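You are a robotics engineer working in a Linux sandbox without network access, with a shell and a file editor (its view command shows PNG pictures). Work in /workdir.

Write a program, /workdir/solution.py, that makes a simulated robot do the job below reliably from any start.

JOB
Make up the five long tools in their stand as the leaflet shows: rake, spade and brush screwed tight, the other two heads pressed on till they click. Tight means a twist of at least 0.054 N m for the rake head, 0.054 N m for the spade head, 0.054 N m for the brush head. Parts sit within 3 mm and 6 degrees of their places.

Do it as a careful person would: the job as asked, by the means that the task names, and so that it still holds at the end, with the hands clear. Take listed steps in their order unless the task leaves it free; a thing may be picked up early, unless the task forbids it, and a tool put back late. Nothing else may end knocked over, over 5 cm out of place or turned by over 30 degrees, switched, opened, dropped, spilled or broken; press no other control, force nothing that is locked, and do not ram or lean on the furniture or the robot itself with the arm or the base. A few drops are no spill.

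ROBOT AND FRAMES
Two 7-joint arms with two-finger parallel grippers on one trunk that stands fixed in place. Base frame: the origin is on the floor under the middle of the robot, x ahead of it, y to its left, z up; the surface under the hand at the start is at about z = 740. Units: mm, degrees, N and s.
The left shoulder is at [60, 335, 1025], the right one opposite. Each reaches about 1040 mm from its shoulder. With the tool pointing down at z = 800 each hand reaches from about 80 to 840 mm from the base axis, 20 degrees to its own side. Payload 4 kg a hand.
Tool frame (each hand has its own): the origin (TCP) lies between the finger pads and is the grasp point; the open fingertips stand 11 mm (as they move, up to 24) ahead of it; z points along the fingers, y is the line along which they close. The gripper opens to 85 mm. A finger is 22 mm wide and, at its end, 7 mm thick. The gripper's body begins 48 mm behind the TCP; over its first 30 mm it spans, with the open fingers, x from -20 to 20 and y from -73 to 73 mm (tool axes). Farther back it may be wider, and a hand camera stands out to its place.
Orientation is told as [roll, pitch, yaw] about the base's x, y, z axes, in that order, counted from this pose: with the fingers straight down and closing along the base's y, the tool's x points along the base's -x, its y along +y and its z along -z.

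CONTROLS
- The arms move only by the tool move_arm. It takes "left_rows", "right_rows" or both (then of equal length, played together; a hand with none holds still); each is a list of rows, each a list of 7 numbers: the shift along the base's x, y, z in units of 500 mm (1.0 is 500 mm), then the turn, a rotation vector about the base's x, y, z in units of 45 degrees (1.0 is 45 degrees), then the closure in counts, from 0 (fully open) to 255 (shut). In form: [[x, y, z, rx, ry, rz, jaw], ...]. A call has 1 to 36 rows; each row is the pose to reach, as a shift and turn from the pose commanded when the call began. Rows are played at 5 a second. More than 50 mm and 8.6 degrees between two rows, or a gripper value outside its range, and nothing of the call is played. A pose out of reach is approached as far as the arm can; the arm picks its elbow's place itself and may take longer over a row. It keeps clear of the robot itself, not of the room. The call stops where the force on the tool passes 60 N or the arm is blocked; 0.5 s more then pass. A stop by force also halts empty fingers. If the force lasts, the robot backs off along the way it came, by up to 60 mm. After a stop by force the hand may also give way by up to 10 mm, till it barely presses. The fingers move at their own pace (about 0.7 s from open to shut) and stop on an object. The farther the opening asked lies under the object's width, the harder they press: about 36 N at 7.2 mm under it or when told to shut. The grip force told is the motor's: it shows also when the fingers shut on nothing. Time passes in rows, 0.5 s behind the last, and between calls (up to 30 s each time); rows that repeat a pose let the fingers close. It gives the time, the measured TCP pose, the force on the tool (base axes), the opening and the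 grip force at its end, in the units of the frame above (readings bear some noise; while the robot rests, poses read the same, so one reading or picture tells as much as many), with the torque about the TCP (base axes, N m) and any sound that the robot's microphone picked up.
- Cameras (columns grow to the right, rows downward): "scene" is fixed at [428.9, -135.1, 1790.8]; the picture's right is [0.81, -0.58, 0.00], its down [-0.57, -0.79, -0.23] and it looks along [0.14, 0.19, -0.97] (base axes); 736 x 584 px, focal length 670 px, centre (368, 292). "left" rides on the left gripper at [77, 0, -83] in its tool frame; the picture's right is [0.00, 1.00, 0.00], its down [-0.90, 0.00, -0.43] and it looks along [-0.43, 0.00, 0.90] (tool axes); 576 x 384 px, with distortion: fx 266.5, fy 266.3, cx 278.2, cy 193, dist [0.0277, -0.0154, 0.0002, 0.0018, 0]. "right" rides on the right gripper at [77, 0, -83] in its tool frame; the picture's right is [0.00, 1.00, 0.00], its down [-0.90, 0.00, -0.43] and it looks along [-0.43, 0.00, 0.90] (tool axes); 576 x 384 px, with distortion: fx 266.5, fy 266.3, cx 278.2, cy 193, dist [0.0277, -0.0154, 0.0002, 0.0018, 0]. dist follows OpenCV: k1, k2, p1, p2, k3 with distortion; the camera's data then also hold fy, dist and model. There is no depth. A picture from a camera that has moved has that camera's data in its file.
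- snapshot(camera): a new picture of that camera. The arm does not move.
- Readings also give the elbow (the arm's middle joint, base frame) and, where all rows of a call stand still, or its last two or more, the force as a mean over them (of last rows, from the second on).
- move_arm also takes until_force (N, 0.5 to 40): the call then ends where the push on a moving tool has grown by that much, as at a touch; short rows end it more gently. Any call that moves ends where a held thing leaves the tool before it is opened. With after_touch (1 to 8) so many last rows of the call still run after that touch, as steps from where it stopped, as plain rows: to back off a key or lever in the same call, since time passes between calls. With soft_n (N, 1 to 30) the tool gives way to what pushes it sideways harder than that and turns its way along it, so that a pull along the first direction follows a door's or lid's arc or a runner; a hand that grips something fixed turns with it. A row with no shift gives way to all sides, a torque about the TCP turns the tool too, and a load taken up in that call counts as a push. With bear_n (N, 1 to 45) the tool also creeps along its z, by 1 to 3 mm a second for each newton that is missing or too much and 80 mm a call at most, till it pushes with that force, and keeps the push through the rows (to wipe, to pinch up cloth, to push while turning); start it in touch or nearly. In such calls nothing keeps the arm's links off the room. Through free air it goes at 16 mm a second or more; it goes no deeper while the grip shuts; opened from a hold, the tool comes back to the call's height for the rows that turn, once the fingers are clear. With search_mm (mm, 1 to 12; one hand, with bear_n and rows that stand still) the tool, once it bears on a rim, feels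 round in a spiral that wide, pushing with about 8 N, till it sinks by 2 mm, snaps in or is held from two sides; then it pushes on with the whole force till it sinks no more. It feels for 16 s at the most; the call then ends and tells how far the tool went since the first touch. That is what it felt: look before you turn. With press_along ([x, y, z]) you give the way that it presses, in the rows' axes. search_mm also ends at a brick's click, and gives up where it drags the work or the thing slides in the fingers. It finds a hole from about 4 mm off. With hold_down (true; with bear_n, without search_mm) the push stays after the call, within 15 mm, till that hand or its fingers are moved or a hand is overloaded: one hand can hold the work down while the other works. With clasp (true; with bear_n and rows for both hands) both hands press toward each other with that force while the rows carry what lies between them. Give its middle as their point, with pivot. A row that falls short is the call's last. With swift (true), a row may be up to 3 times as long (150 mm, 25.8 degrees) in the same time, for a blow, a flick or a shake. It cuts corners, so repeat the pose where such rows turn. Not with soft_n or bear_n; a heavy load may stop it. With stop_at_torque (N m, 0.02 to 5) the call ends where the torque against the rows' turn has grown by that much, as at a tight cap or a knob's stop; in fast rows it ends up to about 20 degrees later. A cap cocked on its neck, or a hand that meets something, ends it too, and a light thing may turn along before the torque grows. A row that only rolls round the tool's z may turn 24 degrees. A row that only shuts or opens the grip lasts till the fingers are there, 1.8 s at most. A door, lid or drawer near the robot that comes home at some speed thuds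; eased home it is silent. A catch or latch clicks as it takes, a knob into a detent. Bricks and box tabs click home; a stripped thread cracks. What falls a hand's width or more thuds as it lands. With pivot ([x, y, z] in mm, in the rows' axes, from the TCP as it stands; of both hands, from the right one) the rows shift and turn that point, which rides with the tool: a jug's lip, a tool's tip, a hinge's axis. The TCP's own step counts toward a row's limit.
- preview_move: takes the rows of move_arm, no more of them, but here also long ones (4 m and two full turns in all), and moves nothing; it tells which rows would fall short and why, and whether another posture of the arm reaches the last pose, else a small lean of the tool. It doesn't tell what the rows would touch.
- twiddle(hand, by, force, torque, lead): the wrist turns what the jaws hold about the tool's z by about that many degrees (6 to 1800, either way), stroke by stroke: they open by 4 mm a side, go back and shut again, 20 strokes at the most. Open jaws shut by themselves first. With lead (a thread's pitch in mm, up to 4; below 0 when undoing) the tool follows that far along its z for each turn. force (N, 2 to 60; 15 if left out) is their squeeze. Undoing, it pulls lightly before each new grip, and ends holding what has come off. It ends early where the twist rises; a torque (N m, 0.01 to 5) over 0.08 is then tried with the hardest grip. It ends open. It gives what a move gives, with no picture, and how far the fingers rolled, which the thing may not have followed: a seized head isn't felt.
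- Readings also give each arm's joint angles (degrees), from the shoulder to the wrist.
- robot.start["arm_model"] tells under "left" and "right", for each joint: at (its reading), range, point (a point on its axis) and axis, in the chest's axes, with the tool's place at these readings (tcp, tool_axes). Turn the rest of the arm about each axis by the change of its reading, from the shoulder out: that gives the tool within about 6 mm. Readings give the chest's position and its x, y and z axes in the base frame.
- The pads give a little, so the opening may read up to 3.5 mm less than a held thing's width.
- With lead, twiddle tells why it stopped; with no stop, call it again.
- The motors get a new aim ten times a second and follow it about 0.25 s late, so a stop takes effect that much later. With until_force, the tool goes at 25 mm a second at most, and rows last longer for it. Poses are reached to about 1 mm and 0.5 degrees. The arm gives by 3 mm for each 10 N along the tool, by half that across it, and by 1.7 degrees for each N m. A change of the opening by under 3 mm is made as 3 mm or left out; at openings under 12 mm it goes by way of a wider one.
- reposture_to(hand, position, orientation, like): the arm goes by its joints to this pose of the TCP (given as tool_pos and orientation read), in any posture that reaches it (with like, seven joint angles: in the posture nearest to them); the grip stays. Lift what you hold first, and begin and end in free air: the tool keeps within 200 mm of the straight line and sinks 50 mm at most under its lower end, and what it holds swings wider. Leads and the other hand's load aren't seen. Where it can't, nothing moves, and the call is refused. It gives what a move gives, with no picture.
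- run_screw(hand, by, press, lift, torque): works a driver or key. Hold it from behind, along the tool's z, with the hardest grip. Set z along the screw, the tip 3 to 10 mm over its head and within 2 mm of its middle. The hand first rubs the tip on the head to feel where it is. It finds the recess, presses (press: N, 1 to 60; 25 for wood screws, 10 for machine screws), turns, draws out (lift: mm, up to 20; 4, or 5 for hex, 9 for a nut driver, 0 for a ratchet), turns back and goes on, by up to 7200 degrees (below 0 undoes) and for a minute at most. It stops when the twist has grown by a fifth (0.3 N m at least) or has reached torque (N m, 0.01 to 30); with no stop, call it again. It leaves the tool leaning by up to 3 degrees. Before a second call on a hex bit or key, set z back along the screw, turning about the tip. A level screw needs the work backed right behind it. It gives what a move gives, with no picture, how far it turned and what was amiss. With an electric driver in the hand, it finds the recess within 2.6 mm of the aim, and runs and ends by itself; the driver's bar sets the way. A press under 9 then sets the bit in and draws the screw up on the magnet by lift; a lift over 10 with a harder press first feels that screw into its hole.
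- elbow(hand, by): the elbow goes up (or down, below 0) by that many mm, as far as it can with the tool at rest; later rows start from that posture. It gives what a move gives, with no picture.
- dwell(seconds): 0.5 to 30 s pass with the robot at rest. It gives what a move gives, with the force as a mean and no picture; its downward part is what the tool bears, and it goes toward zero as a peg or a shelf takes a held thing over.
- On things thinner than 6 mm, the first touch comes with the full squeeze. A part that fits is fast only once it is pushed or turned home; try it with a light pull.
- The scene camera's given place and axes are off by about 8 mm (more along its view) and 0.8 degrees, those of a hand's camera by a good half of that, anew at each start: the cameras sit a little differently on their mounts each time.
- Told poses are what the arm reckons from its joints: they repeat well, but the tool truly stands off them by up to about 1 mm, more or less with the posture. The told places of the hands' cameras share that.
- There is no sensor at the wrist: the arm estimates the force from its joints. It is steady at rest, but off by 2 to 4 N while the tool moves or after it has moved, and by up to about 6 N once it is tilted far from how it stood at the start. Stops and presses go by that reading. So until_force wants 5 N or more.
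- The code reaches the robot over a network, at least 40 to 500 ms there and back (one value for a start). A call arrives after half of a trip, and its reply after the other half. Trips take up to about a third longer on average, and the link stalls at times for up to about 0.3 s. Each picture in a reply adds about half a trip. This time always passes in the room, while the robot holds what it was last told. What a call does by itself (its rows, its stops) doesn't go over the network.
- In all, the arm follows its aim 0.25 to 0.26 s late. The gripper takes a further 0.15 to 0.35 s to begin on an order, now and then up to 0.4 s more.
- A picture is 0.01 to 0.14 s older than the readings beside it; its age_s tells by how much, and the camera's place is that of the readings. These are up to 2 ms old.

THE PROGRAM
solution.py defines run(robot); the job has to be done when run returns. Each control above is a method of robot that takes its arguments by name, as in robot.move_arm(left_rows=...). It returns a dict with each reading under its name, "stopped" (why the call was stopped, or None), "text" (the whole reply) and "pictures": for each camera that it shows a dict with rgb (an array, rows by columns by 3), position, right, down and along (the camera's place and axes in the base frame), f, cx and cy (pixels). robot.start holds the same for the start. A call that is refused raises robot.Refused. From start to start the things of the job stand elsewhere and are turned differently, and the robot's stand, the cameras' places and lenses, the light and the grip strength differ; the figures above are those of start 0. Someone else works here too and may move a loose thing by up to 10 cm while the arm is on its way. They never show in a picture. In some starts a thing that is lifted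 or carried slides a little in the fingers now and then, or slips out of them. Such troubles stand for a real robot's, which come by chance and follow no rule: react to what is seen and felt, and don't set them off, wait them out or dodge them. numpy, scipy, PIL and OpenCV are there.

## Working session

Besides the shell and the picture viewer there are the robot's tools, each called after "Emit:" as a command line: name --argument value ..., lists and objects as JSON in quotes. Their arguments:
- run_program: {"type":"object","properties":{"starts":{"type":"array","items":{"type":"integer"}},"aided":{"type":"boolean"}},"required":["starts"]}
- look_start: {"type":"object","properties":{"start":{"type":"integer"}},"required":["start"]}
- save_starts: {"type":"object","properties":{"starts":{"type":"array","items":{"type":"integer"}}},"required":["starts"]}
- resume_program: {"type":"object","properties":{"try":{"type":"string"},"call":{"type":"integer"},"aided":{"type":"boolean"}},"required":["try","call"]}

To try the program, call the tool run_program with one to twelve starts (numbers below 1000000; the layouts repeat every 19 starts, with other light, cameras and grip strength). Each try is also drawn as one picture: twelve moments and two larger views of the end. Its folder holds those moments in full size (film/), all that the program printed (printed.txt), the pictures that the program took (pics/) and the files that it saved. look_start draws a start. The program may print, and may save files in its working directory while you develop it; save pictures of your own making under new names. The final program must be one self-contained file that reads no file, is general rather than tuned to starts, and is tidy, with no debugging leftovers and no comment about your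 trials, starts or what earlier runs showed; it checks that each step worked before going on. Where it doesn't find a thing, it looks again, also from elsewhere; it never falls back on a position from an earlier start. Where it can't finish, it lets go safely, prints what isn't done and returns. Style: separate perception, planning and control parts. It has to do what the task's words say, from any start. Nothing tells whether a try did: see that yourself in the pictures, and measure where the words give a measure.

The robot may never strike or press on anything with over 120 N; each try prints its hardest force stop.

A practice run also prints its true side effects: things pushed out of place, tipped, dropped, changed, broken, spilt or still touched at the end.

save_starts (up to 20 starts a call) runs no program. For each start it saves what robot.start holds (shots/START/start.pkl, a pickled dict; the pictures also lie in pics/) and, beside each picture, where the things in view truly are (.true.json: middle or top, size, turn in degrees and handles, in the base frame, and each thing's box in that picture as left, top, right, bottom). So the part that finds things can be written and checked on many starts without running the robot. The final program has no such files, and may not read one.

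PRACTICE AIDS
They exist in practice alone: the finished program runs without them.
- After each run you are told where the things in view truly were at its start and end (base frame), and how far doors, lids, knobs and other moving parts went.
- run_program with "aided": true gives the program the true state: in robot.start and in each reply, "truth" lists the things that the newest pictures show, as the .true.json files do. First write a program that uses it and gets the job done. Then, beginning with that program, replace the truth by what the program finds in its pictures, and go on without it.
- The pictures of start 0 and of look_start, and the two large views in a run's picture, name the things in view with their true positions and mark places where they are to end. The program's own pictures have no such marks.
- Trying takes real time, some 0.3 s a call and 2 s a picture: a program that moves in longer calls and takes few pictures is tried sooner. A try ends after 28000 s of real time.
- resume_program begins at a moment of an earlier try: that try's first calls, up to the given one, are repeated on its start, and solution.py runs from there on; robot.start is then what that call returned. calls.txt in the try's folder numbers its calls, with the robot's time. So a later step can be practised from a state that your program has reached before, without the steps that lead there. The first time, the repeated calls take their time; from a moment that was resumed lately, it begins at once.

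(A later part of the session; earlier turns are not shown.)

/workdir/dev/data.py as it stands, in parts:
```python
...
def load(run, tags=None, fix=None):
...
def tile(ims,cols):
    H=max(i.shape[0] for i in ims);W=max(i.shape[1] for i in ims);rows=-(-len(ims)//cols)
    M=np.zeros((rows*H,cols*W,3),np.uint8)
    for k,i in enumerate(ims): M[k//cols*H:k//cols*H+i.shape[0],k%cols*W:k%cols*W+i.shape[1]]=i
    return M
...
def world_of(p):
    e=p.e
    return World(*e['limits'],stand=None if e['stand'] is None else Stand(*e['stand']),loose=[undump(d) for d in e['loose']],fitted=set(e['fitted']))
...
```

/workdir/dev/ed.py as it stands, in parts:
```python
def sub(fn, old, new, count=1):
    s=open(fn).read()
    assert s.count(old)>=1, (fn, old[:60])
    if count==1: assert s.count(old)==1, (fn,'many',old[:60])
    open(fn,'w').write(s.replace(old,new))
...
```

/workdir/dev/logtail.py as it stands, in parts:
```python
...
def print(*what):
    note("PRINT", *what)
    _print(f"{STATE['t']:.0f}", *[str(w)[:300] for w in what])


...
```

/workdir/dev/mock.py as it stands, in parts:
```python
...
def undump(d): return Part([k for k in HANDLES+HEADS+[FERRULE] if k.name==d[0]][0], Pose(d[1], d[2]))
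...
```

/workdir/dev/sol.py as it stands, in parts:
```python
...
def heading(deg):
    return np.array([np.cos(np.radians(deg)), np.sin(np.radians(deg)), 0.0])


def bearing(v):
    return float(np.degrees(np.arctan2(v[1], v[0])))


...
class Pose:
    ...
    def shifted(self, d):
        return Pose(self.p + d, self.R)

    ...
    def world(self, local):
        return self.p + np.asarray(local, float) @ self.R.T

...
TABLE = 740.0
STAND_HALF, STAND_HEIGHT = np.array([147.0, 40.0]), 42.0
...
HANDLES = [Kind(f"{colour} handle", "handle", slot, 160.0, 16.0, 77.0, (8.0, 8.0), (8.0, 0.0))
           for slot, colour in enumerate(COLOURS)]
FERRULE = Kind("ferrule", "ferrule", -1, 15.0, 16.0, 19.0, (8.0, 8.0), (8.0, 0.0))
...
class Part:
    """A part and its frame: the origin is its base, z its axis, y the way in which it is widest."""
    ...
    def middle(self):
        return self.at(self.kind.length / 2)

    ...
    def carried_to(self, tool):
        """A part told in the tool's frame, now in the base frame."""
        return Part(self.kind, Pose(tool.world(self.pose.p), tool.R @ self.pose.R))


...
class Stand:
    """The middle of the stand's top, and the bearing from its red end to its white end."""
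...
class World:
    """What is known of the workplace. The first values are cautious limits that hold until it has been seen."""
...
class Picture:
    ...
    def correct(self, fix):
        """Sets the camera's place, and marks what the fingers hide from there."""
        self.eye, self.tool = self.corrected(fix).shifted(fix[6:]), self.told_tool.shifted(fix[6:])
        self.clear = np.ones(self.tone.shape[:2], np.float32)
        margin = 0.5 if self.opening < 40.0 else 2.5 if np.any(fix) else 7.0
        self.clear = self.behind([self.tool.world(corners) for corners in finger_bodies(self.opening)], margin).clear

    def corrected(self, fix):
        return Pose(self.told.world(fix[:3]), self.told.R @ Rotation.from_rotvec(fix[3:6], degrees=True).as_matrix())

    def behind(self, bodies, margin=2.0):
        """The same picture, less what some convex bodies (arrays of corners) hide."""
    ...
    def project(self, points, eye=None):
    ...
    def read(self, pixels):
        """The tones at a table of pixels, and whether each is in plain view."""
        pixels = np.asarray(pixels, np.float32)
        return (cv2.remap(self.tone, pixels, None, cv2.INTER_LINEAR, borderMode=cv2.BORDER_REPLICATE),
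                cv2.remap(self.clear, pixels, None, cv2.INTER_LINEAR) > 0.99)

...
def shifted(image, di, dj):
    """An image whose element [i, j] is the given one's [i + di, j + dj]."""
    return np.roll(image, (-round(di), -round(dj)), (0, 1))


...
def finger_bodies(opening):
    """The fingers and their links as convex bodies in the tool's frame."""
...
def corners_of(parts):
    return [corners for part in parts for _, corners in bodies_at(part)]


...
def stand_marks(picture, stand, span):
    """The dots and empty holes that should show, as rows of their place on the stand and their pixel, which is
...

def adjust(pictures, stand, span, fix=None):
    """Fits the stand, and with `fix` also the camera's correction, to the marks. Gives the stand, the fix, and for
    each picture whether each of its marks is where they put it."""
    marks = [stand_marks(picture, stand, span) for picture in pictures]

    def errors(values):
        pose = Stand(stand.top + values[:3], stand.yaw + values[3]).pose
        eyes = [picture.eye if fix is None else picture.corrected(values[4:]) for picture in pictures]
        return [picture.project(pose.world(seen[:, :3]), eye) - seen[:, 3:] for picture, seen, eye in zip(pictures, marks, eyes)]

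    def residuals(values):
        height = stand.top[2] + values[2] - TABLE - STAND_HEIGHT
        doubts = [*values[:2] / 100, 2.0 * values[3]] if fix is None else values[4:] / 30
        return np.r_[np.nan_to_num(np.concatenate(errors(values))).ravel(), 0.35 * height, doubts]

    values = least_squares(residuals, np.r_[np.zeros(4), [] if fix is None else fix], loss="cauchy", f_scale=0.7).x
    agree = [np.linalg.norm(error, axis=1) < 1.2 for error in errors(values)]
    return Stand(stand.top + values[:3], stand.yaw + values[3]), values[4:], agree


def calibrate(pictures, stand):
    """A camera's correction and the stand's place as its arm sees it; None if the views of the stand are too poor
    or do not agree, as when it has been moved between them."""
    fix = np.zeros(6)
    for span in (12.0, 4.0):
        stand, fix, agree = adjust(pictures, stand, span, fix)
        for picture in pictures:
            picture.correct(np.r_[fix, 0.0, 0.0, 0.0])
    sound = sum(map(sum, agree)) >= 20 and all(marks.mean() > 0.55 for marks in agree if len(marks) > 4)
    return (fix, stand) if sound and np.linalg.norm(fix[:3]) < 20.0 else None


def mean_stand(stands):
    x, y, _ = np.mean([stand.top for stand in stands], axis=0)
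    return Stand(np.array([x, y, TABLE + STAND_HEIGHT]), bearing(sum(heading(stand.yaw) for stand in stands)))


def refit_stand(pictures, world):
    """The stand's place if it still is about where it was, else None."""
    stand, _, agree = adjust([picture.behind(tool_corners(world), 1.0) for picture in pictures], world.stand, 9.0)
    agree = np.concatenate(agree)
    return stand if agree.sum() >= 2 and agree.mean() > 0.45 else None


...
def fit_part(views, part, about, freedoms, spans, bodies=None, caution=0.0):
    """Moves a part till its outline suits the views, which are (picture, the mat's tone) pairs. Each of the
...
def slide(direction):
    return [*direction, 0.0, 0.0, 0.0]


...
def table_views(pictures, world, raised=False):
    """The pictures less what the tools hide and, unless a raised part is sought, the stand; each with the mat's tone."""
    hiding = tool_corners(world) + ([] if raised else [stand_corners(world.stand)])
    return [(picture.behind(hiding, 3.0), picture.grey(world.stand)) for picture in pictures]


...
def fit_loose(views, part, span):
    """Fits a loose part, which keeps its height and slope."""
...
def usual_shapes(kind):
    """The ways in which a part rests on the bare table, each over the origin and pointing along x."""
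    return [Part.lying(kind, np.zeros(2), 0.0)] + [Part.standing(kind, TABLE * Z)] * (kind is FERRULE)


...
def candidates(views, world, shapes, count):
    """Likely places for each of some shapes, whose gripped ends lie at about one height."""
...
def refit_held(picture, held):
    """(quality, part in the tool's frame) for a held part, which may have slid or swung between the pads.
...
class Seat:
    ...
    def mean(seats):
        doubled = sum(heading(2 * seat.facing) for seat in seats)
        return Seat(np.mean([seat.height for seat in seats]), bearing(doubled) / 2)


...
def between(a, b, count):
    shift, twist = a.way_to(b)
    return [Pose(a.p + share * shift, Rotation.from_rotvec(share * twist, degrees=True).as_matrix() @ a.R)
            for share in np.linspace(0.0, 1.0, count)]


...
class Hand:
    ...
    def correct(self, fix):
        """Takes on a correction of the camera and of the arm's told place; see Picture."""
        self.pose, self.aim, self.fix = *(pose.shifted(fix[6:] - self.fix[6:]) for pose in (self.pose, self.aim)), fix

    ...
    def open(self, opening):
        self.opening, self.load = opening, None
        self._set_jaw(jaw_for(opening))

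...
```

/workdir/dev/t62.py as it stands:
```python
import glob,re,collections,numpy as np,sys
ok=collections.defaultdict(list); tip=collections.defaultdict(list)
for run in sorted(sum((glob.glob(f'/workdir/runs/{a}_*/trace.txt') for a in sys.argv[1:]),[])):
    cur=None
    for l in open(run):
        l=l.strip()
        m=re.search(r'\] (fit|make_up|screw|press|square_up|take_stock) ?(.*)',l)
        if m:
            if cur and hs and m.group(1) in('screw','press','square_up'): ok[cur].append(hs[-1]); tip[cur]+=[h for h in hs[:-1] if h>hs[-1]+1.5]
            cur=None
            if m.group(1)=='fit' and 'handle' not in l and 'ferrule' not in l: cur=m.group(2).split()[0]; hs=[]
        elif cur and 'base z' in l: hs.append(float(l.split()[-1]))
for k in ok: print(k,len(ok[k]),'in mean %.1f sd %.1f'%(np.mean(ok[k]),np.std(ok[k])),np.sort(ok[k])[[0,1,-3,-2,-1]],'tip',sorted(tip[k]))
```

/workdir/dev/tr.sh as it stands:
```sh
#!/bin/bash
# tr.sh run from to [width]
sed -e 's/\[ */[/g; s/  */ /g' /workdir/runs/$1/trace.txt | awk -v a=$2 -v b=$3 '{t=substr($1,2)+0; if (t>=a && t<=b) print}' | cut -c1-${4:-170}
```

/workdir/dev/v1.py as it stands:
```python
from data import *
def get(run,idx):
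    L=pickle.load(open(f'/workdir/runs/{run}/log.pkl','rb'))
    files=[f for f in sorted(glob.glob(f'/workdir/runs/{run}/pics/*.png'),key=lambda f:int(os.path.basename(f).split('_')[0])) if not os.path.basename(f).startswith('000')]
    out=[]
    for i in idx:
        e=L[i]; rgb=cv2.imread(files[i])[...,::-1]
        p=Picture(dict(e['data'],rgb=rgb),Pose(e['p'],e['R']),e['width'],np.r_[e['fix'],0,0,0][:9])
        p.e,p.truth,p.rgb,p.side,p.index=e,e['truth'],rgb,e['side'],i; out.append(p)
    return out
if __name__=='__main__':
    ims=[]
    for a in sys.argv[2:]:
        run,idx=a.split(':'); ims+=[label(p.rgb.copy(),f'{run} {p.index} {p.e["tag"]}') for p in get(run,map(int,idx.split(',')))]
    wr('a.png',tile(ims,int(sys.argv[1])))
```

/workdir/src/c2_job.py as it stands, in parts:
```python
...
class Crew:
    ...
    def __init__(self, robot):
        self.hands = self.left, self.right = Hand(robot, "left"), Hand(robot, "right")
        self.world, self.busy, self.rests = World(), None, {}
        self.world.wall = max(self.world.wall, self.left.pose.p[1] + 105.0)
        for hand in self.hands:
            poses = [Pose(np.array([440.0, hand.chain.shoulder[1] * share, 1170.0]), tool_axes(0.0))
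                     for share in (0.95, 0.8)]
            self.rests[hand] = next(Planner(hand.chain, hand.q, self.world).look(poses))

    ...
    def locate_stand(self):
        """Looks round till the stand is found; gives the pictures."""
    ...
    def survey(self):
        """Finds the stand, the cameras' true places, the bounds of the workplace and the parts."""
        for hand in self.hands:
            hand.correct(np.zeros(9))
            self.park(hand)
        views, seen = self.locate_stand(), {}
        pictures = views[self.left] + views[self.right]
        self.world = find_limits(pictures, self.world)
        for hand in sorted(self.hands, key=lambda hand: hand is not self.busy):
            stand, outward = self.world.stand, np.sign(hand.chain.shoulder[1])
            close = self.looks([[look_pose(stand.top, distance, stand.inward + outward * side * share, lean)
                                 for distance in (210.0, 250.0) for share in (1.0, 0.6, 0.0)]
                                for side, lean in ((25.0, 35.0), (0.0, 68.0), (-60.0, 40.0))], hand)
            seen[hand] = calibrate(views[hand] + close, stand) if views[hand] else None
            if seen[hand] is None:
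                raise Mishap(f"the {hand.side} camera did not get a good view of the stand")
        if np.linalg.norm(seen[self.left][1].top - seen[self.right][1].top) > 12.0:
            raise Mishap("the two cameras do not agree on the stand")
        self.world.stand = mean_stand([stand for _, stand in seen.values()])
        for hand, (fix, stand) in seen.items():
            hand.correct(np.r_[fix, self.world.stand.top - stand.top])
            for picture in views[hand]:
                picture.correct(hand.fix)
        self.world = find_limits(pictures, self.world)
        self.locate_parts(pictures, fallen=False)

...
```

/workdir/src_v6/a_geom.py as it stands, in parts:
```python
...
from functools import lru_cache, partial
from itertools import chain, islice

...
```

```bash
cd /workdir/dev; cp sol.py sol_old.py; cd ../src; PYTHONPATH=../dev python - <<'EOF'
from ed import *
between('s2_stand.py','def adjust(','def calibrate(','''def adjust(pictures, stand, span, fix=None):
    """Fits the stand, and with `fix` also the camera's correction, to the marks. As the arm's error changes with its
    posture, each picture has a small offset of its own. Gives the stand, the fix, and for each picture whether each
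    of its marks is where they put it."""
    marks = [stand_marks(picture, stand, span) for picture in pictures]

    def errors(values):
        pose, offsets = Stand(stand.top + values[:3], stand.yaw + values[3]).pose, values[10:].reshape(-1, 3)
        eyes = [picture.eye if fix is None else picture.corrected(values[4:10]) for picture in pictures]
        return [picture.project(pose.world(seen[:, :3]), eye.shifted(offset)) - seen[:, 3:]
                for picture, seen, eye, offset in zip(pictures, marks, eyes, offsets - offsets.mean(axis=0))]

    def residuals(values):
        height = stand.top[2] + values[2] - TABLE - STAND_HEIGHT
        doubts = [*values[:2] / 100, 2.0 * values[3]] if fix is None else []
        return np.r_[np.nan_to_num(np.concatenate(errors(values))).ravel(), 0.35 * height, doubts,
                     values[4:10] / 30, 0.35 * values[10:]]

    start = np.r_[np.zeros(4), np.zeros(6) if fix is None else fix, np.zeros(3 * len(pictures))]
    values = least_squares(residuals, start, loss="cauchy", f_scale=0.7).x
    agree = [np.linalg.norm(error, axis=1) < 1.2 for error in errors(values)]
    return Stand(stand.top + values[:3], stand.yaw + values[3]), values[4:10], agree


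''')
sub('s2_stand.py','for span in (12.0, 4.0):','for span in (12.0, 5.0):')
EOF
cd ../dev; python build.py; cat > t73.py <<'EOF'
from v1 import *
import sol_old
seen=set(); D=[]
for run in sorted(glob.glob('/workdir/runs/0[34]*_start*'),reverse=True):
    run=os.path.basename(run); n=run.split('start')[1]
    if n in seen or not os.path.exists(f'/workdir/runs/{run}/log.pkl'): continue
    try: pics=get(run,range(12))
    except Exception: continue
    if pics[0].e['tag']!='look_round' or pics[11].e['tag']!='survey': continue
    seen.add(n)
    st=world_of(pics[-1]).stand
    tr=[t for p in pics for t in p.truth if t['name']=='tool stand']
    out=[]
    for side in ('right','left'):
        ps=[p for p in pics if p.side==side]; res=[]
        for f in (sol_old.calibrate,calibrate):
            for p in ps: p.correct(np.zeros(9))
            t=time.time(); res.append(f(ps,st)); t=time.time()-t
        a,b=res
        if a is None or b is None: out.append(f'{a is not None} {b and b[0].round(1)} {b and b[1].top.round(1)}'); continue
        out.append(f'{(b[0]-a[0]).round(1)}')
        if tr: D.append([[*(r[1].top[:2]-tr[0]['centre'][:2]),r[1].top[2]-782] for r in res])
    print(run.ljust(13),' | '.join(out),f'{t:.1f}s',flush=True)
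D=np.array(D); print(np.sqrt((D**2).mean(0)).round(2))
EOF
python t73.py
```

```text
2286 lines
042_start204  [ 0.5 -0.2 -0.7 -0.  -0.1 -0. ] | False [ 2.2  3.   2.4 -0.  -0.4  0.4] [650.6  58.4 782.3] 0.4s
042_start199  [ 0.2 -1.  -1.  -0.2 -0.  -0.1] | [-0.1 -0.6 -0.1 -0.1  0.  -0. ] 0.3s
042_start197  [ 0.1 -1.  -0.9 -0.2 -0.   0.1] | [ 0.2  0.2  0.   0.  -0.   0. ] 0.2s
042_start196  [ 0.8 -1.4 -1.8 -0.1 -0.1  0. ] | [ 0.4 -0.6 -0.4 -0.1 -0.1 -0. ] 0.3s
042_start195  [ 0.2  0.1 -1.   0.1 -0.1 -0.1] | [ 0.5  0.4  0.7 -0.  -0.1  0. ] 0.3s
042_start194  [ 0.4 -0.1 -0.2 -0.  -0.1  0. ] | [ 0.5  0.1  0.1 -0.1 -0.1  0. ] 0.3s
042_start193  [ 0.5 -0.6 -0.8 -0.1 -0.1  0. ] | [ 0.1 -1.   0.  -0.2 -0.  -0. ] 0.4s
042_start192  [ 0.1 -0.4 -0.5 -0.1 -0.   0. ] | [ 0.  -1.8 -0.4 -0.4  0.1  0. ] 0.3s
042_start191  [-0.  -0.6 -0.8 -0.2  0.   0.1] | False [-1.9  1.2  5.1 -0.1 -0.3 -0.1] [723.3  23.4 781.9] 0.3s
042_start190  [ 0.2 -0.5 -0.7 -0.1 -0.1 -0. ] | [ 0.7 -0.6 -0.4 -0.2 -0.1  0. ] 0.3s
041_start8    [ 0.1 -0.3 -1.1 -0.1  0.   0.1] | [ 0.6 -0.4  0.1 -0.1 -0.1  0.1] 0.3s
041_start15   [ 0.7 -0.8 -1.1 -0.1 -0.2  0. ] | [ 0.5 -0.1  0.2 -0.  -0.1  0. ] 0.3s
041_start13   [ 0.2  0.  -0.8  0.1 -0.  -0.1] | [-0.6  0.7  0.2  0.2  0.1 -0. ] 0.3s
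041_start12   [-0.   0.4 -0.3  0.1  0.  -0. ] | [ 0.2 -0.4 -0.  -0.1 -0.  -0.1] 0.3s
041_start11   [ 0.6 -1.  -0.7 -0.1 -0.2 -0. ] | [ 0.8 -0.2 -0.1 -0.1 -0.2 -0. ] 0.3s
041_start10   [ 0.4 -0.7 -0.6 -0.1 -0.1  0. ] | [-0.3 -0.9 -0.2 -0.2  0.1  0. ] 0.3s
030_start93   [ 0.4 -0.3 -0.7 -0.1 -0.1 -0. ] | [ 0.9 -1.  -0.5 -0.3 -0.3 -0.4] 0.5s
030_start85   [ 0.3 -0.3 -0.6 -0.1 -0.1  0.1] | [ 0.7 -0.6 -0.4 -0.1 -0.1  0. ] 0.3s
030_start73   [ 0.5 -0.3 -0.5 -0.1 -0.1  0.1] | [ 0.5 -0.9 -0.9 -0.2 -0.1  0.1] 0.3s
030_start63   [-0.  -0.9 -1.  -0.1 -0.1 -0. ] | [ 0.1 -0.4  0.1 -0.1  0.   0. ] 0.4s
030_start53   [ 0.7 -0.3 -0.6 -0.1 -0.2 -0. ] | [ 0.5 -0.6 -0.1 -0.2 -0.1  0.1] 0.3s
030_start43   [ 0.5  0.3 -0.5  0.1 -0.1 -0.1] | [-0.3 -0.2  1.  -0.1  0.1  0.1] 0.3s
030_start37   [ 0.5 -0.8 -0.4 -0.2 -0.1  0. ] | [ 0.5 -0.4 -0.1 -0.1 -0.1 -0. ] 0.3s
030_start33   [ 0.5 -0.7 -0.8 -0.1 -0.1  0.1] | [ 0.1 -1.   0.8 -0.3  0.  -0. ] 0.3s
030_start32   [ 0.2  0.  -1.   0.1 -0.  -0.1] | [-0.5  0.1 -0.7  0.1  0.1  0.1] 0.4s
[[0.82 0.79 0.84]
 [0.84 0.87 0.25]]
```

```bash
cd /workdir/dev; cat > t74.py <<'EOF'
from v1 import *
import sol_old
E={}
def cal(run,f):
    pics=get(run,range(12)); st=world_of(pics[-1]).stand; res={}
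    for side in ('right','left'):
        ps=[p for p in pics if p.side==side]
        for p in ps: p.correct(np.zeros(9))
        res[side]=f(ps,st)
    m=mean_stand([r[1] for r in res.values()])
    return {s:np.r_[r[0],m.top-r[1].top] for s,r in res.items()}
for run in sorted(glob.glob('/workdir/runs/030_start*')+glob.glob('/workdir/runs/041_start*')):
    run=os.path.basename(run)
    L=pickle.load(open(f'/workdir/runs/{run}/log.pkl','rb'))
    idx=[i for i,e in enumerate(L) if e['tag']=='check_hold' and e['load'] and 830<e['p'][2]<900 or e['tag']=='check_hold' and 0]
    idx=[i for i,e in enumerate(L) if e['tag']=='check_hold' and L[i-1]['tag']=='check_hold' and L[i-2]['tag']=='pick']
    pics=get(run,idx)
    for name,f in (('old',sol_old.calibrate),('new',calibrate)):
        fix=cal(run,f)
        for p in pics:
            p.correct(fix[p.side]); w=world_of(p); held=undump(p.e['load'])
            q,h=refit_held(p,held); part=h.carried_to(p.tool)
            st=refit_stand([p.behind(corners_of([part]))],w)
            ts=[t for t in p.truth if t['name'].split()[0]==part.kind.name.split()[0]]; tst=[t for t in p.truth if t['name']=='tool stand']
            if st is None or not ts or not tst: continue
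            t=min(ts,key=lambda t:np.linalg.norm(t['centre']-part.middle))
            e=(part.middle-t['centre'])-(st.top-np.r_[tst[0]['centre'][:2],782.])
            f_=heading(bearing(p.tool.R[:,2]))
            E.setdefault((part.kind.role,name),{}).setdefault((run,p.side),[]).append([e@f_,e@np.cross(Z,f_),e[2],h.middle[1]])
for k in sorted(E):
    A=np.concatenate(list(E[k].values())); M=np.array([np.median(v,0) for v in E[k].values()])
    print(k,len(A),'mean',A.mean(0).round(2),'sd',A.std(0).round(2),'sd of run medians',M.std(0).round(2))
EOF
time python t74.py
```

```text
('ferrule', 'new') 75 mean [ 0.38 -0.29 -0.    0.32] sd [0.42 0.44 0.84 0.54] sd of run medians [0.44 0.29 0.84 0.49]
('ferrule', 'old') 75 mean [ 0.28 -0.26  0.15  0.19] sd [0.49 0.43 0.65 0.56] sd of run medians [0.54 0.29 0.69 0.5 ]
('handle', 'new') 75 mean [ 0.35 -0.3   0.67  0.36] sd [0.49 0.4  0.36 0.66] sd of run medians [0.48 0.31 0.21 0.67]
('handle', 'old') 75 mean [ 0.28 -0.19  0.53  0.21] sd [0.52 0.44 0.34 0.67] sd of run medians [0.54 0.37 0.24 0.68]
('head', 'new') 77 mean [ 0.97 -0.29 -0.96  0.4 ] sd [0.85 0.51 0.87 0.69] sd of run medians [0.64 0.35 0.78 0.64]
('head', 'old') 77 mean [ 0.63 -0.18 -0.58  0.21] sd [0.74 0.51 0.76 0.71] sd of run medians [0.49 0.41 0.48 0.7 ]
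real	0m46.743s
user	0m46.867s
sys	0m0.314s
```

```bash
cd /workdir/dev; python - <<'EOF'
s=open('t74.py').read()
s=s.replace("import sol_old\n","""import sol_old, types
def variant(*subs):
    src=open('sol.py').read()
    for a,b in subs:
        assert a in src; src=src.replace(a,b)
    m=types.ModuleType('v'); sys.modules['v']=m; exec(src,m.__dict__); return m.calibrate
V=[('old',sol_old.calibrate)]+[(f'{w} {d}',variant(('0.35 * values[10:]',f'{w} * values[10:]'),('values[4:10] / 30',f'values[4:10] / {d}'))) for w,d in ((0.35,100),(0.7,100),(1.2,30),(1.2,100))]
""").replace("(('old',sol_old.calibrate),('new',calibrate))","V")
open('t74.py','w').write(s)
EOF
time python t74.py
```

```text
('ferrule', '0.35 100') 75 mean [ 0.37 -0.3   0.    0.33] sd [0.42 0.44 0.84 0.53] sd of run medians [0.44 0.3  0.84 0.48]
('ferrule', '0.7 100') 75 mean [ 0.32 -0.29  0.08  0.29] sd [0.44 0.42 0.67 0.53] sd of run medians [0.46 0.28 0.69 0.48]
('ferrule', '1.2 100') 75 mean [ 0.29 -0.29  0.14  0.26] sd [0.46 0.41 0.64 0.53] sd of run medians [0.48 0.28 0.66 0.47]
('ferrule', '1.2 30') 75 mean [ 0.29 -0.29  0.14  0.26] sd [0.46 0.41 0.63 0.53] sd of run medians [0.49 0.27 0.66 0.47]
('ferrule', 'old') 75 mean [ 0.28 -0.26  0.15  0.19] sd [0.49 0.43 0.65 0.56] sd of run medians [0.54 0.29 0.69 0.5 ]
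('handle', '0.35 100') 75 mean [ 0.35 -0.3   0.66  0.38] sd [0.49 0.41 0.36 0.65] sd of run medians [0.49 0.32 0.22 0.65]
('handle', '0.7 100') 75 mean [ 0.31 -0.27  0.6   0.32] sd [0.5  0.4  0.32 0.63] sd of run medians [0.51 0.31 0.19 0.64]
('handle', '1.2 100') 75 mean [ 0.27 -0.24  0.59  0.28] sd [0.5  0.4  0.32 0.64] sd of run medians [0.5  0.32 0.18 0.65]
('handle', '1.2 30') 75 mean [ 0.27 -0.24  0.58  0.28] sd [0.5  0.4  0.32 0.64] sd of run medians [0.5  0.32 0.18 0.65]
('handle', 'old') 75 mean [ 0.28 -0.19  0.53  0.21] sd [0.52 0.44 0.34 0.67] sd of run medians [0.54 0.37 0.24 0.68]
('head', '0.35 100') 77 mean [ 0.99 -0.3  -0.96  0.41] sd [0.87 0.51 0.88 0.68] sd of run medians [0.67 0.37 0.78 0.64]
('head', '0.7 100') 77 mean [ 0.81 -0.28 -0.78  0.35] sd [0.81 0.51 0.79 0.67] sd of run medians [0.62 0.37 0.61 0.64]
('head', '1.2 100') 77 mean [ 0.69 -0.25 -0.67  0.3 ] sd [0.8  0.49 0.75 0.67] sd of run medians [0.58 0.36 0.55 0.65]
('head', '1.2 30') 77 mean [ 0.68 -0.25 -0.67  0.3 ] sd [0.8  0.5  0.76 0.68] sd of run medians [0.58 0.37 0.56 0.66]
('head', 'old') 77 mean [ 0.63 -0.18 -0.58  0.21] sd [0.74 0.51 0.76 0.71] sd of run medians [0.49 0.41 0.48 0.7 ]
real	1m58.406s
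user	1m58.850s
sys	0m0.607s
```

```bash
cd /workdir/dev; cat > t75.py <<'EOF'
from v1 import *
import sol_old
def fingers(p,res=None):
    q=copy(p); q.clear=np.ones_like(p.clear)
    bodies=[('bristle',p.tool.world(c)) for c in finger_bodies(p.opening)[:2]]
    part=Part(FERRULE,Pose(p.tool.p-7.5*p.tool.R[:,2],p.tool.R))
    x,y,z=p.tool.R.T
    s,f=fit_part([(q,None)],part,part.middle,[slide(x),slide(y),slide(z)],[3.,3.,3.],bodies)
    return (f.pose.p-part.pose.p)@p.tool.R, s
if __name__=='__main__':
    seen=set(); D=[]
    for run in sorted(glob.glob('/workdir/runs/0[34]*_start*'),reverse=True):
        run=os.path.basename(run); n=run.split('start')[1]
        if n in seen or not os.path.exists(f'/workdir/runs/{run}/log.pkl'): continue
        try: pics=get(run,range(12))
        except Exception: continue
        if pics[0].e['tag']!='look_round' or pics[11].e['tag']!='survey': continue
        seen.add(n); st=world_of(pics[-1]).stand; out=[]
        for side in ('right','left'):
            ps=[p for p in pics if p.side==side]
            for p in ps: p.correct(np.zeros(9))
            sol_old.calibrate(ps,st)
            A=np.array([fingers(p)[0] for p in ps]); D.append(np.median(A,0))
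            out.append(f'{np.median(A,0).round(1)} sd {A.std(0).round(1)}'.ljust(38))
        print(run.ljust(13),' | '.join(out),flush=True)
    D=np.array(D); print(D.mean(0).round(2),D.std(0).round(2))
EOF
python t75.py
```

```text
042_start204  [-2.4 -0.3  1.6] sd [1.3 0.2 1.5]      | [-1.   2.3  1.6] sd [1.4 0.6 0.7]     
042_start199  [-3.2 -0.6  1.5] sd [1.5 0.4 0.4]      | [0.2 0.1 1.1] sd [1.1 0.7 0.8]        
042_start197  [-2.6  1.   1.2] sd [1.5 0.3 0.4]      | [-2.5 -0.3 -0.5] sd [2.  0.1 0.5]     
042_start196  [-1.7  0.6  1.7] sd [0.7 0.6 0.3]      | [-1.3 -0.2  0.8] sd [1.7 0.3 1. ]     
042_start195  [-2.2 -0.8  1. ] sd [1.6 0.4 1.3]      | [-0.3 -0.1  0.8] sd [1.7 0.2 0.2]     
042_start194  [-1.2  0.9  1.5] sd [1.5 0.2 0.6]      | [-2.9  0.2  0.1] sd [1.5 0.2 0.1]     
042_start193  [-3.   0.6 -0.6] sd [1.3 0.8 1.1]      | [-2.8  0.5 -0.5] sd [1.4 0.4 0.9]     
042_start192  [-2.5  1.1  1.5] sd [1.3 0.2 0.3]      | [-1.9  1.1 -0.4] sd [1.4 0.5 1.4]     
042_start191  [-2.8  1.7  0.6] sd [0.9 1.  1.5]      | [-2.8  0.1 -0.3] sd [1.1 1.  1.3]     
042_start190  [-3.   0.2  0.1] sd [0.6 0.8 0.7]      | [-0.1  0.   0.5] sd [1.9 0.3 0.9]     
041_start8    [-2.8  1.   0.8] sd [0.3 0.5 1. ]      | [-3.1  0.  -0.1] sd [1.5 0.4 0.9]     
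041_start15   [-1.4 -0.9  0.5] sd [1.  0.7 0.8]      | [-0.8  0.5 -0.1] sd [1.4 0.6 0.6]     
041_start13   [-2.5  1.   0.8] sd [1.3 0.4 1.3]      | [-0.9  0.2 -0.3] sd [1.8 0.1 0.4]     
041_start12   [-2.4  1.1  2.2] sd [0.9 0.3 1.3]      | [-1.8  0.2 -0.1] sd [1.5 0.7 0.9]     
041_start11   [-3.1 -1.1  1.2] sd [1.1 0.2 1.2]      | [-1.8 -0.1 -0.3] sd [1.8 0.3 0.4]     
041_start10   [-3.2  1.1  0.6] sd [1.2 0.8 1.2]      | [-0.9  0.3 -0.7] sd [1.9 0.6 0.6]     
030_start93   [-2.1  0.7  0.8] sd [1.5 0.4 1. ]      | [-1.6 -0.9 -1.8] sd [1.2 0.8 1.3]     
030_start85   [-1.3 -0.9  0.8] sd [1.9 0.4 0.6]      | [-2.6  0.1 -0. ] sd [1.4 0.5 0.6]     
030_start73   [-2.6  1.4  0.1] sd [1.1 0.9 1.1]      | [0.3 0.  0.4] sd [1.7 0.2 0.5]        
030_start63   [-0.8 -0.3  0.5] sd [1.6 0.5 1.1]      | [-2.6  0.3 -0.2] sd [1.4 0.2 1.6]     
030_start53   [-2.7  0.1 -0.3] sd [1.3 0.7 1.3]      | [-2.4 -0.3 -1.1] sd [1.3 0.6 1.2]     
030_start43   [-2.9 -1.   1.1] sd [1.2 0.1 0.3]      | [-1.7  1.1 -0.3] sd [2.1 0.7 1.9]     
030_start37   [-2.8  0.1 -2. ] sd [0.2 1.2 0.7]      | [-1.9  0.2  0.1] sd [1.5 0.5 0.8]     
030_start33   [-1.   0.7  0.1] sd [0.2 0.5 0.5]      | [ 0.6  1.  -0. ] sd [1.6 0.2 0.4]     
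030_start32   [-3.   0.5 -0.6] sd [1.  1.1 0.8]      | [-2.7  0.2  0.5] sd [1.9 0.9 1.3]     
[-1.98  0.3   0.32] [1.   0.72 0.87]
```

```bash
cd /workdir/dev; python - <<'EOF'
s=open('t74.py').read()
import re
a=s.index("V=[('old'"); b=s.index("\n",a)
s=s[:a]+"""V=[('old',sol_old.calibrate)]+[(f'{w} {h}',variant(('0.35 * values[10:]',f'np.tile({w}/4 * values[10:], 16)'),('0.35 * height',f'{h} * height'))) for w,h in ((0.4,0.1),(0.8,0.35),(0.8,0.1),(0.8,0.01))]"""+s[b:]
s=s.replace("for run in sorted(glob.glob('/workdir/runs/030","for name,f in V: print(name,[cal(r,f)['left'][:6].round(1).tolist() for r in ('042_start204','042_start191') if name!='old'])\nfor run in sorted(glob.glob('/workdir/runs/030")
open('t74.py','w').write(s)
EOF
time python t74.py
```

```text
old []
0.4 0.1 [[2.4, 3.0, 1.8, -0.0, -0.4, 0.4], [-1.9, 1.3, 5.4, -0.1, -0.3, -0.1]]
0.8 0.35 [[2.9, 3.6, 2.1, 0.1, -0.5, 0.4], [-2.2, 1.3, 5.5, -0.1, -0.2, -0.1]]
0.8 0.1 [[2.9, 3.4, 1.8, 0.1, -0.5, 0.4], [-2.2, 1.5, 5.8, -0.1, -0.2, -0.2]]
0.8 0.01 [[2.9, 3.4, 1.8, 0.1, -0.5, 0.4], [-2.2, 1.6, 5.8, -0.1, -0.2, -0.2]]
('ferrule', '0.4 0.1') 75 mean [ 0.37 -0.27  0.03  0.29] sd [0.44 0.44 0.65 0.53] sd of run medians [0.45 0.3  0.68 0.48]
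('ferrule', '0.8 0.01') 75 mean [ 0.31 -0.28  0.15  0.25] sd [0.44 0.42 0.65 0.52] sd of run medians [0.47 0.29 0.69 0.47]
('ferrule', '0.8 0.1') 75 mean [ 0.32 -0.28  0.14  0.26] sd [0.44 0.42 0.65 0.52] sd of run medians [0.47 0.29 0.69 0.47]
('ferrule', '0.8 0.35') 75 mean [ 0.31 -0.29  0.09  0.27] sd [0.45 0.42 0.66 0.53] sd of run medians [0.47 0.27 0.68 0.48]
('ferrule', 'old') 75 mean [ 0.28 -0.26  0.15  0.19] sd [0.49 0.43 0.65 0.56] sd of run medians [0.54 0.29 0.69 0.5 ]
('handle', '0.4 0.1') 75 mean [ 0.33 -0.28  0.67  0.35] sd [0.5  0.4  0.36 0.64] sd of run medians [0.49 0.32 0.2  0.64]
('handle', '0.8 0.01') 75 mean [ 0.26 -0.26  0.63  0.3 ] sd [0.54 0.4  0.49 0.63] sd of run medians [0.5  0.31 0.22 0.64]
('handle', '0.8 0.1') 75 mean [ 0.28 -0.25  0.61  0.3 ] sd [0.49 0.4  0.33 0.63] sd of run medians [0.5  0.31 0.19 0.64]
('handle', '0.8 0.35') 75 mean [ 0.31 -0.26  0.58  0.3 ] sd [0.49 0.4  0.29 0.63] sd of run medians [0.51 0.32 0.19 0.64]
('handle', 'old') 75 mean [ 0.28 -0.19  0.53  0.21] sd [0.52 0.44 0.34 0.67] sd of run medians [0.54 0.37 0.24 0.68]
('head', '0.4 0.1') 77 mean [ 0.74 -0.28 -0.61  0.37] sd [0.82 0.51 0.73 0.68] sd of run medians [0.61 0.35 0.54 0.64]
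('head', '0.8 0.01') 77 mean [ 0.58 -0.26 -0.51  0.33] sd [0.78 0.49 0.74 0.67] sd of run medians [0.58 0.36 0.52 0.64]
('head', '0.8 0.1') 77 mean [ 0.6  -0.26 -0.54  0.33] sd [0.79 0.49 0.74 0.67] sd of run medians [0.58 0.35 0.54 0.64]
('head', '0.8 0.35') 77 mean [ 0.77 -0.28 -0.74  0.34] sd [0.81 0.5  0.78 0.67] sd of run medians [0.62 0.36 0.59 0.64]
('head', 'old') 77 mean [ 0.63 -0.18 -0.58  0.21] sd [0.74 0.51 0.76 0.71] sd of run medians [0.49 0.41 0.48 0.7 ]
real	2m3.794s
user	2m3.122s
sys	0m1.671s
```

```bash
cd /workdir/src; PYTHONPATH=../dev python - <<'EOF'
from ed import *
between('s2_stand.py','''    def residuals(values):
        height''','''    start = np.r_[np.zeros(4)''','''    def residuals(values):
        height = stand.top[2] + values[2] - TABLE - STAND_HEIGHT
        doubts = [*values[:2] / 100, 0.35 * height, 2.0 * values[3]] if fix is None else [0.1 * height]
        offsets = np.tile(0.2 * values[10:], 16)    # in many small terms, which the loss will not pass over as strays
        return np.r_[np.nan_to_num(np.concatenate(errors(values))).ravel(), doubts, values[4:10] / 30, offsets]

''')
sub('a_geom.py','from itertools import chain, islice','from itertools import chain, cycle, islice')
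sub('c2_job.py','''        self.world, self.busy, self.rests = World(), None, {}
''','''        self.world, self.busy, self.rests = World(), None, {}
        self.variations = cycle((0.0, 14.0, -14.0))     # each survey looks at the stand from other sides
''')
sub('c2_job.py','''        views, seen = self.locate_stand(), {}
''','''        views, seen, extra = self.locate_stand(), {}, next(self.variations)
''')
sub('c2_job.py','''stand.inward + outward * side * share, lean)''','''stand.inward + outward * side * share + extra, lean)''')
EOF
cd ../dev; python build.py; python t73.py | cut -c1-120 | awk 'NR<11 || NR>24'
```

```text
2287 lines
042_start204  [ 0.3  0.1  0.1  0.  -0.   0. ] | False [ 2.9  3.4  1.8  0.1 -0.5  0.4] [650.4  58.5 782.9] 0.4s
042_start199  [ 0.  -0.4 -0.2 -0.1 -0.  -0. ] | [-0.1 -0.3 -0.1 -0.1  0.  -0. ] 0.2s
042_start197  [ 0.1 -0.5 -0.1 -0.1 -0.   0.1] | [ 0.2  0.4  0.1  0.1 -0.1  0. ] 0.2s
042_start196  [ 0.4 -0.6 -0.4 -0.1 -0.1  0. ] | [ 0.3 -0.3 -0.3 -0.1 -0.  -0. ] 0.3s
042_start195  [ 0.2  0.4 -0.   0.1 -0.  -0. ] | [ 0.4  0.4  0.2  0.  -0.1  0. ] 0.2s
042_start194  [ 0.4 -0.1  0.2 -0.  -0.1  0. ] | [ 0.4  0.2 -0.1 -0.  -0.1  0. ] 0.3s
042_start193  [ 0.3 -0.1  0.1 -0.  -0.1  0. ] | [ 0.  -0.5 -0.1 -0.1  0.  -0. ] 0.3s
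042_start192  [ 0. -0. -0. -0. -0.  0.] | [-0.2 -1.  -0.5 -0.2  0.1  0. ] 0.3s
042_start191  [-0.2 -0.4  0.  -0.2  0.   0.1] | False [-2.2  1.5  5.8 -0.1 -0.2 -0.2] [723.4  23.4 781.2] 0.3s
042_start190  [ 0.2 -0.2 -0.1 -0.  -0.   0. ] | [ 0.5  0.1 -0.  -0.  -0.1 -0. ] 0.3s
030_start32   [ 0.1  0.1 -0.2  0.1 -0.  -0. ] | [-0.2  0.2  0.   0.1  0.   0. ] 0.3s
[[0.82 0.79 0.84]
 [0.81 0.82 0.91]]
```

```bash
cd /workdir/dev; for s in 190 192 193 194 195 196 197 199; do echo == $s $(grep -c "" ../runs/042_start$s/trace.txt) $(grep -E "find_parts" ../runs/042_start$s/trace.txt | head -3 | sed -E 's/^\[[^]]*\] +find_parts//' | awk '{m=9; for(i=2;i<=NF;i++){split($i,a,":"); if(a[2]<m){m=a[2];n=a[1]}} printf "%s min %s %s; ", $1, n, m}'); done; python t62.py '042*' | tail -5; ./tr.sh 042_start194 150 330 150 | grep -v refit_stand
```

```text
== 190 247 15/15 min yel 0.44; 15/15 min yel 0.41;
== 192 245 15/15 min gre 0.62; 11/11 min tam 0.61;
== 193 245 15/15 min fer 0.63;
== 194 267 15/15 min rak 0.64; 15/15 min tam 0.60;
== 195 252 15/15 min whi 0.37; 15/15 min yel 0.54;
== 196 263 15/15 min whi 0.31; 15/15 min yel 0.50; 15/15 min yel 0.48;
== 197 251 15/15 min whi 0.53; 7/7 min spa 0.58;
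== 199 264 15/15 min yel 0.57; 1/1 min wip 0.54;
rake 8 in mean 902.0 sd 0.7 [900.7 901.4 902.4 902.6 903.1] tip [908.8, 908.8]
spade 8 in mean 902.2 sd 1.0 [900.  901.5 902.9 903.  903.2] tip []
brush 8 in mean 902.3 sd 0.7 [900.8 901.9 902.8 902.8 903.1] tip []
tamper 8 in mean 901.7 sd 1.5 [898.9 900.1 902.8 903.3 903.4] tip [903.3, 903.4, 903.6]
wiper 8 in mean 901.8 sd 1.8 [899.2 899.7 902.7 903.  904.8] tip [901.5, 902.9, 903.9, 904.0, 904.5]
[157s c67 p13] refit_loose q 0.69 moved [-0.6 -0. 0. ] no truth
[166s c72 p13] put_down 
[187s c79 p13] pick wiper [794. -183. 748.] right [180.0, 25.0, 11.0, 15.0, 6.0, 0.0, 0.0] 
[207s c87 p14] refit_loose q 0.70 moved [-0.5 -0.3 0. ] no truth
[218s c93 p14] PRINT Setback: the fingers did not get the wiper as they should.
[218s c93 p14] take_stock cpu 12
[264s c118 p20] find_parts 15/15 red:0.69 yel:0.68 gre:0.69 blu:0.65 whi:0.66 fer:0.75 fer:0.70 fer:0.67 fer:0.74 fer:0.68 rak:0.63 spa:0.65 bru:0.73 
[264s c118 p20] clear_the_way cpu 18
[264s c118 p20] pick wiper [805. -102. 748.] left [180.0, 38.0, 6.0, 0.0, 5.0, 0.0, 0.0] 
[283s c124 p21] refit_loose q 0.68 moved [-0.4 -0.4 0. ] no truth
[292s c129 p21] put_down 
[309s c136 p21] make_up red handle 0 cpu 20
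[309s c136 p21] pick red handle [560. -54. 748.] right [0.0, -12.0, 6.0, 0.0, 0.0, 0.0, 0.0] 
[328s c144 p22] refit_loose q 0.67 moved [-0.2 0.3 0. ] no truth
```

```bash
cd /workdir/dev; grep -h -E "find_parts" ../runs/042_start19[056]/trace.txt | cut -c1-110; grep -h -A1 -E "pick (yellow|white)" ../runs/042_start19[056]/trace.txt | grep refit | cut -c1-80; python v1.py 3 042_start190:0,2,5 042_start196:0,2,5
```

```text
[111s c59 p12]      find_parts 15/15 red:0.58 yel:0.44 gre:0.60 blu:0.57 whi:0.56 fer:0.72 fer:0.67 fer:0.64 f
[122s c63 p13]      find_parts 15/15 red:0.57 yel:0.41 gre:0.57 blu:0.59 whi:0.58 fer:0.72 fer:0.67 fer:0.63 f
[111s c58 p12]      find_parts 15/15 red:0.61 yel:0.52 gre:0.57 blu:0.61 whi:0.37 fer:0.67 fer:0.75 fer:0.70 f
[126s c65 p14]      find_parts 15/15 red:0.60 yel:0.54 gre:0.56 blu:0.60 whi:0.66 fer:0.67 fer:0.75 fer:0.74 f
[115s c60 p12]      find_parts 15/15 red:0.56 yel:0.52 gre:0.54 blu:0.60 whi:0.31 fer:0.69 fer:0.69 fer:0.66 f
[126s c64 p13]      find_parts 15/15 red:0.56 yel:0.50 gre:0.57 blu:0.60 whi:0.59 fer:0.69 fer:0.62 fer:0.67 f
[134s c67 p14]      find_parts 15/15 red:0.56 yel:0.48 gre:0.55 blu:0.59 whi:0.62 fer:0.71 fer:0.69 fer:0.69 f
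[230s c122 p19]      refit_loose q 0.64 moved [-0.3 -0.3  0. ] no truth
[380s c220 p31]      refit_loose q 0.65 moved [0.1 0.4 0. ] no truth
[238s c127 p20]      refit_loose q 0.65 moved [-0.  -0.5  0. ] no truth
[389s c227 p32]      refit_loose q 0.63 moved [-0.4 -0.   0. ] no truth
[210s c111 p19]      refit_loose q 0.63 moved [-1.2  0.2  0. ] no truth
[359s c208 p31]      refit_loose q 0.60 moved [-1.   0.1  0. ] no truth
```

View /workdir/dev/a.png

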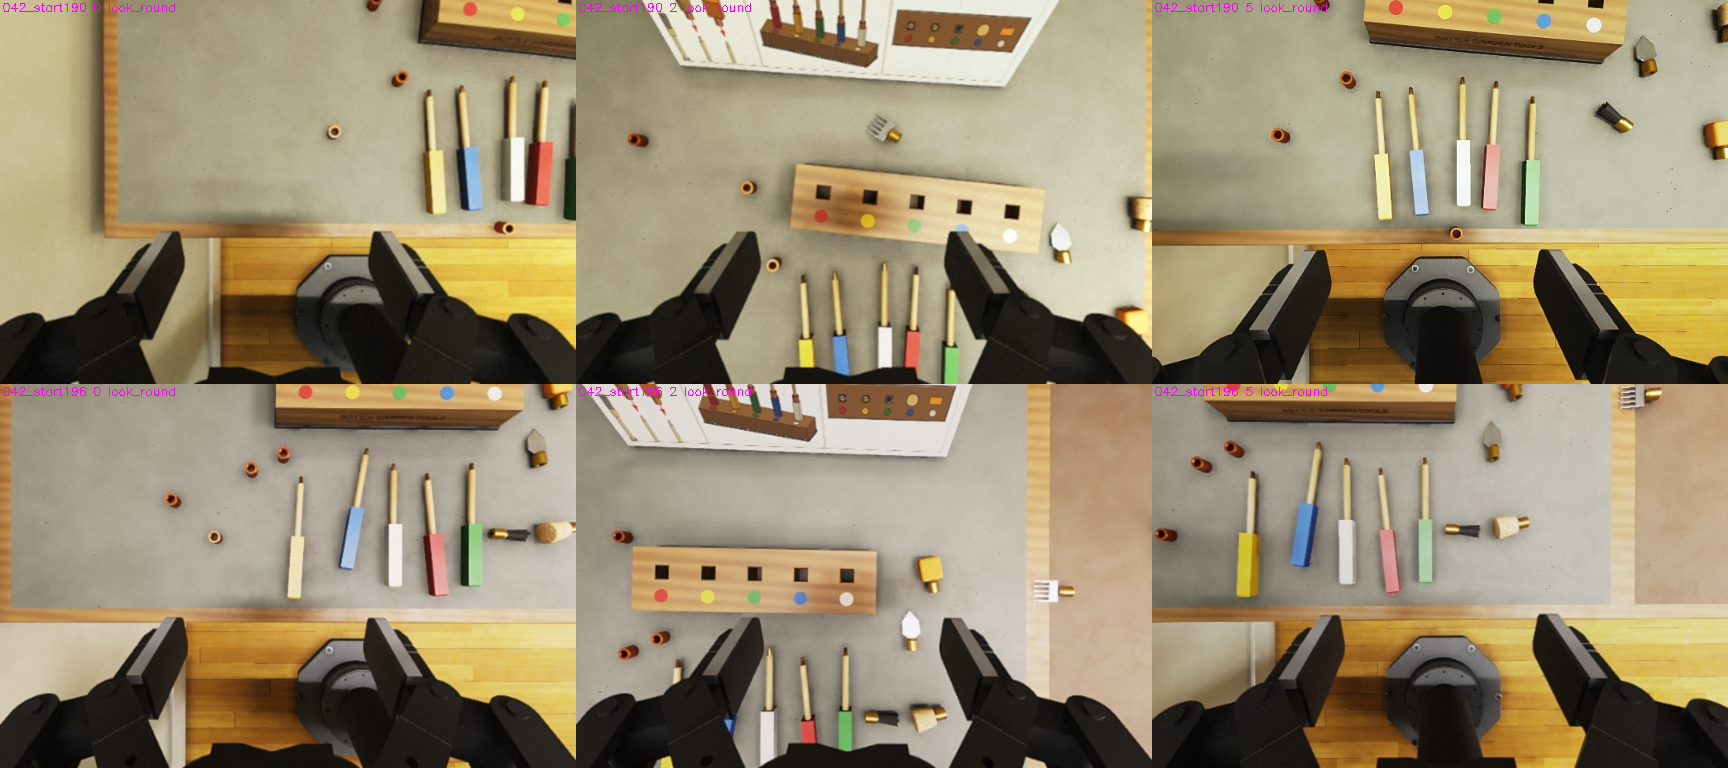

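```bash
cd /workdir/dev; cat > t76.py <<'EOF'
from v1 import *
for run in sys.argv[1:]:
    pics=get(run,range(12)); w=world_of(get(run,[12])[0]); fixes={}
    L=pickle.load(open(f'/workdir/runs/{run}/log.pkl','rb'))
    for e in L[12:]: fixes.setdefault(e['side'],e['fix'])
    ps=pics[:6]
    for p in ps: p.correct(fixes[p.side])
    w.loose=[]
    views=table_views(ps,w)
    for kind in (HANDLES[1],HANDLES[4]):
        parts=list(candidates(views,w,usual_shapes(kind),lambda k:4))
        print(run,kind.name,[(round(q,2),p.middle[:2].round().tolist(),round(bearing(p.axis))) for q,p in (fit_loose(views,p,3.) for p in parts)])
EOF
python t76.py 042_start190 042_start195 042_start196
```

```text
042_start190 yellow handle [(0.44, [529.0, 101.0], 4), (0.28, [412.0, -198.0], -87), (0.29, [412.0, -5.0], -87), (0.28, [412.0, -202.0], -87)]
042_start190 white handle [(0.56, [545.0, 0.0], 0), (0.33, [575.0, 0.0], 0), (0.31, [542.0, -21.0], -16), (0.34, [520.0, 0.0], 0)]
042_start195 yellow handle [(0.52, [587.0, 141.0], 4), (0.51, [587.0, 141.0], 4), (0.29, [459.0, 114.0], -88), (0.52, [587.0, 141.0], 4)]
042_start195 white handle [(0.37, [612.0, 50.0], -1), (0.28, [589.0, 131.0], 11), (0.35, [581.0, 50.0], 0), (0.21, [588.0, 133.0], -176)]
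042_start196 yellow handle [(0.52, [529.0, 274.0], -3), (0.52, [529.0, 274.0], -3), (0.51, [529.0, 274.0], -3), (0.23, [410.0, -208.0], -86)]
042_start196 white handle [(0.31, [567.0, 150.0], -1), (0.39, [567.0, 198.0], -10), (0.25, [535.0, 86.0], 17), (0.2, [519.0, 279.0], 177)]
```

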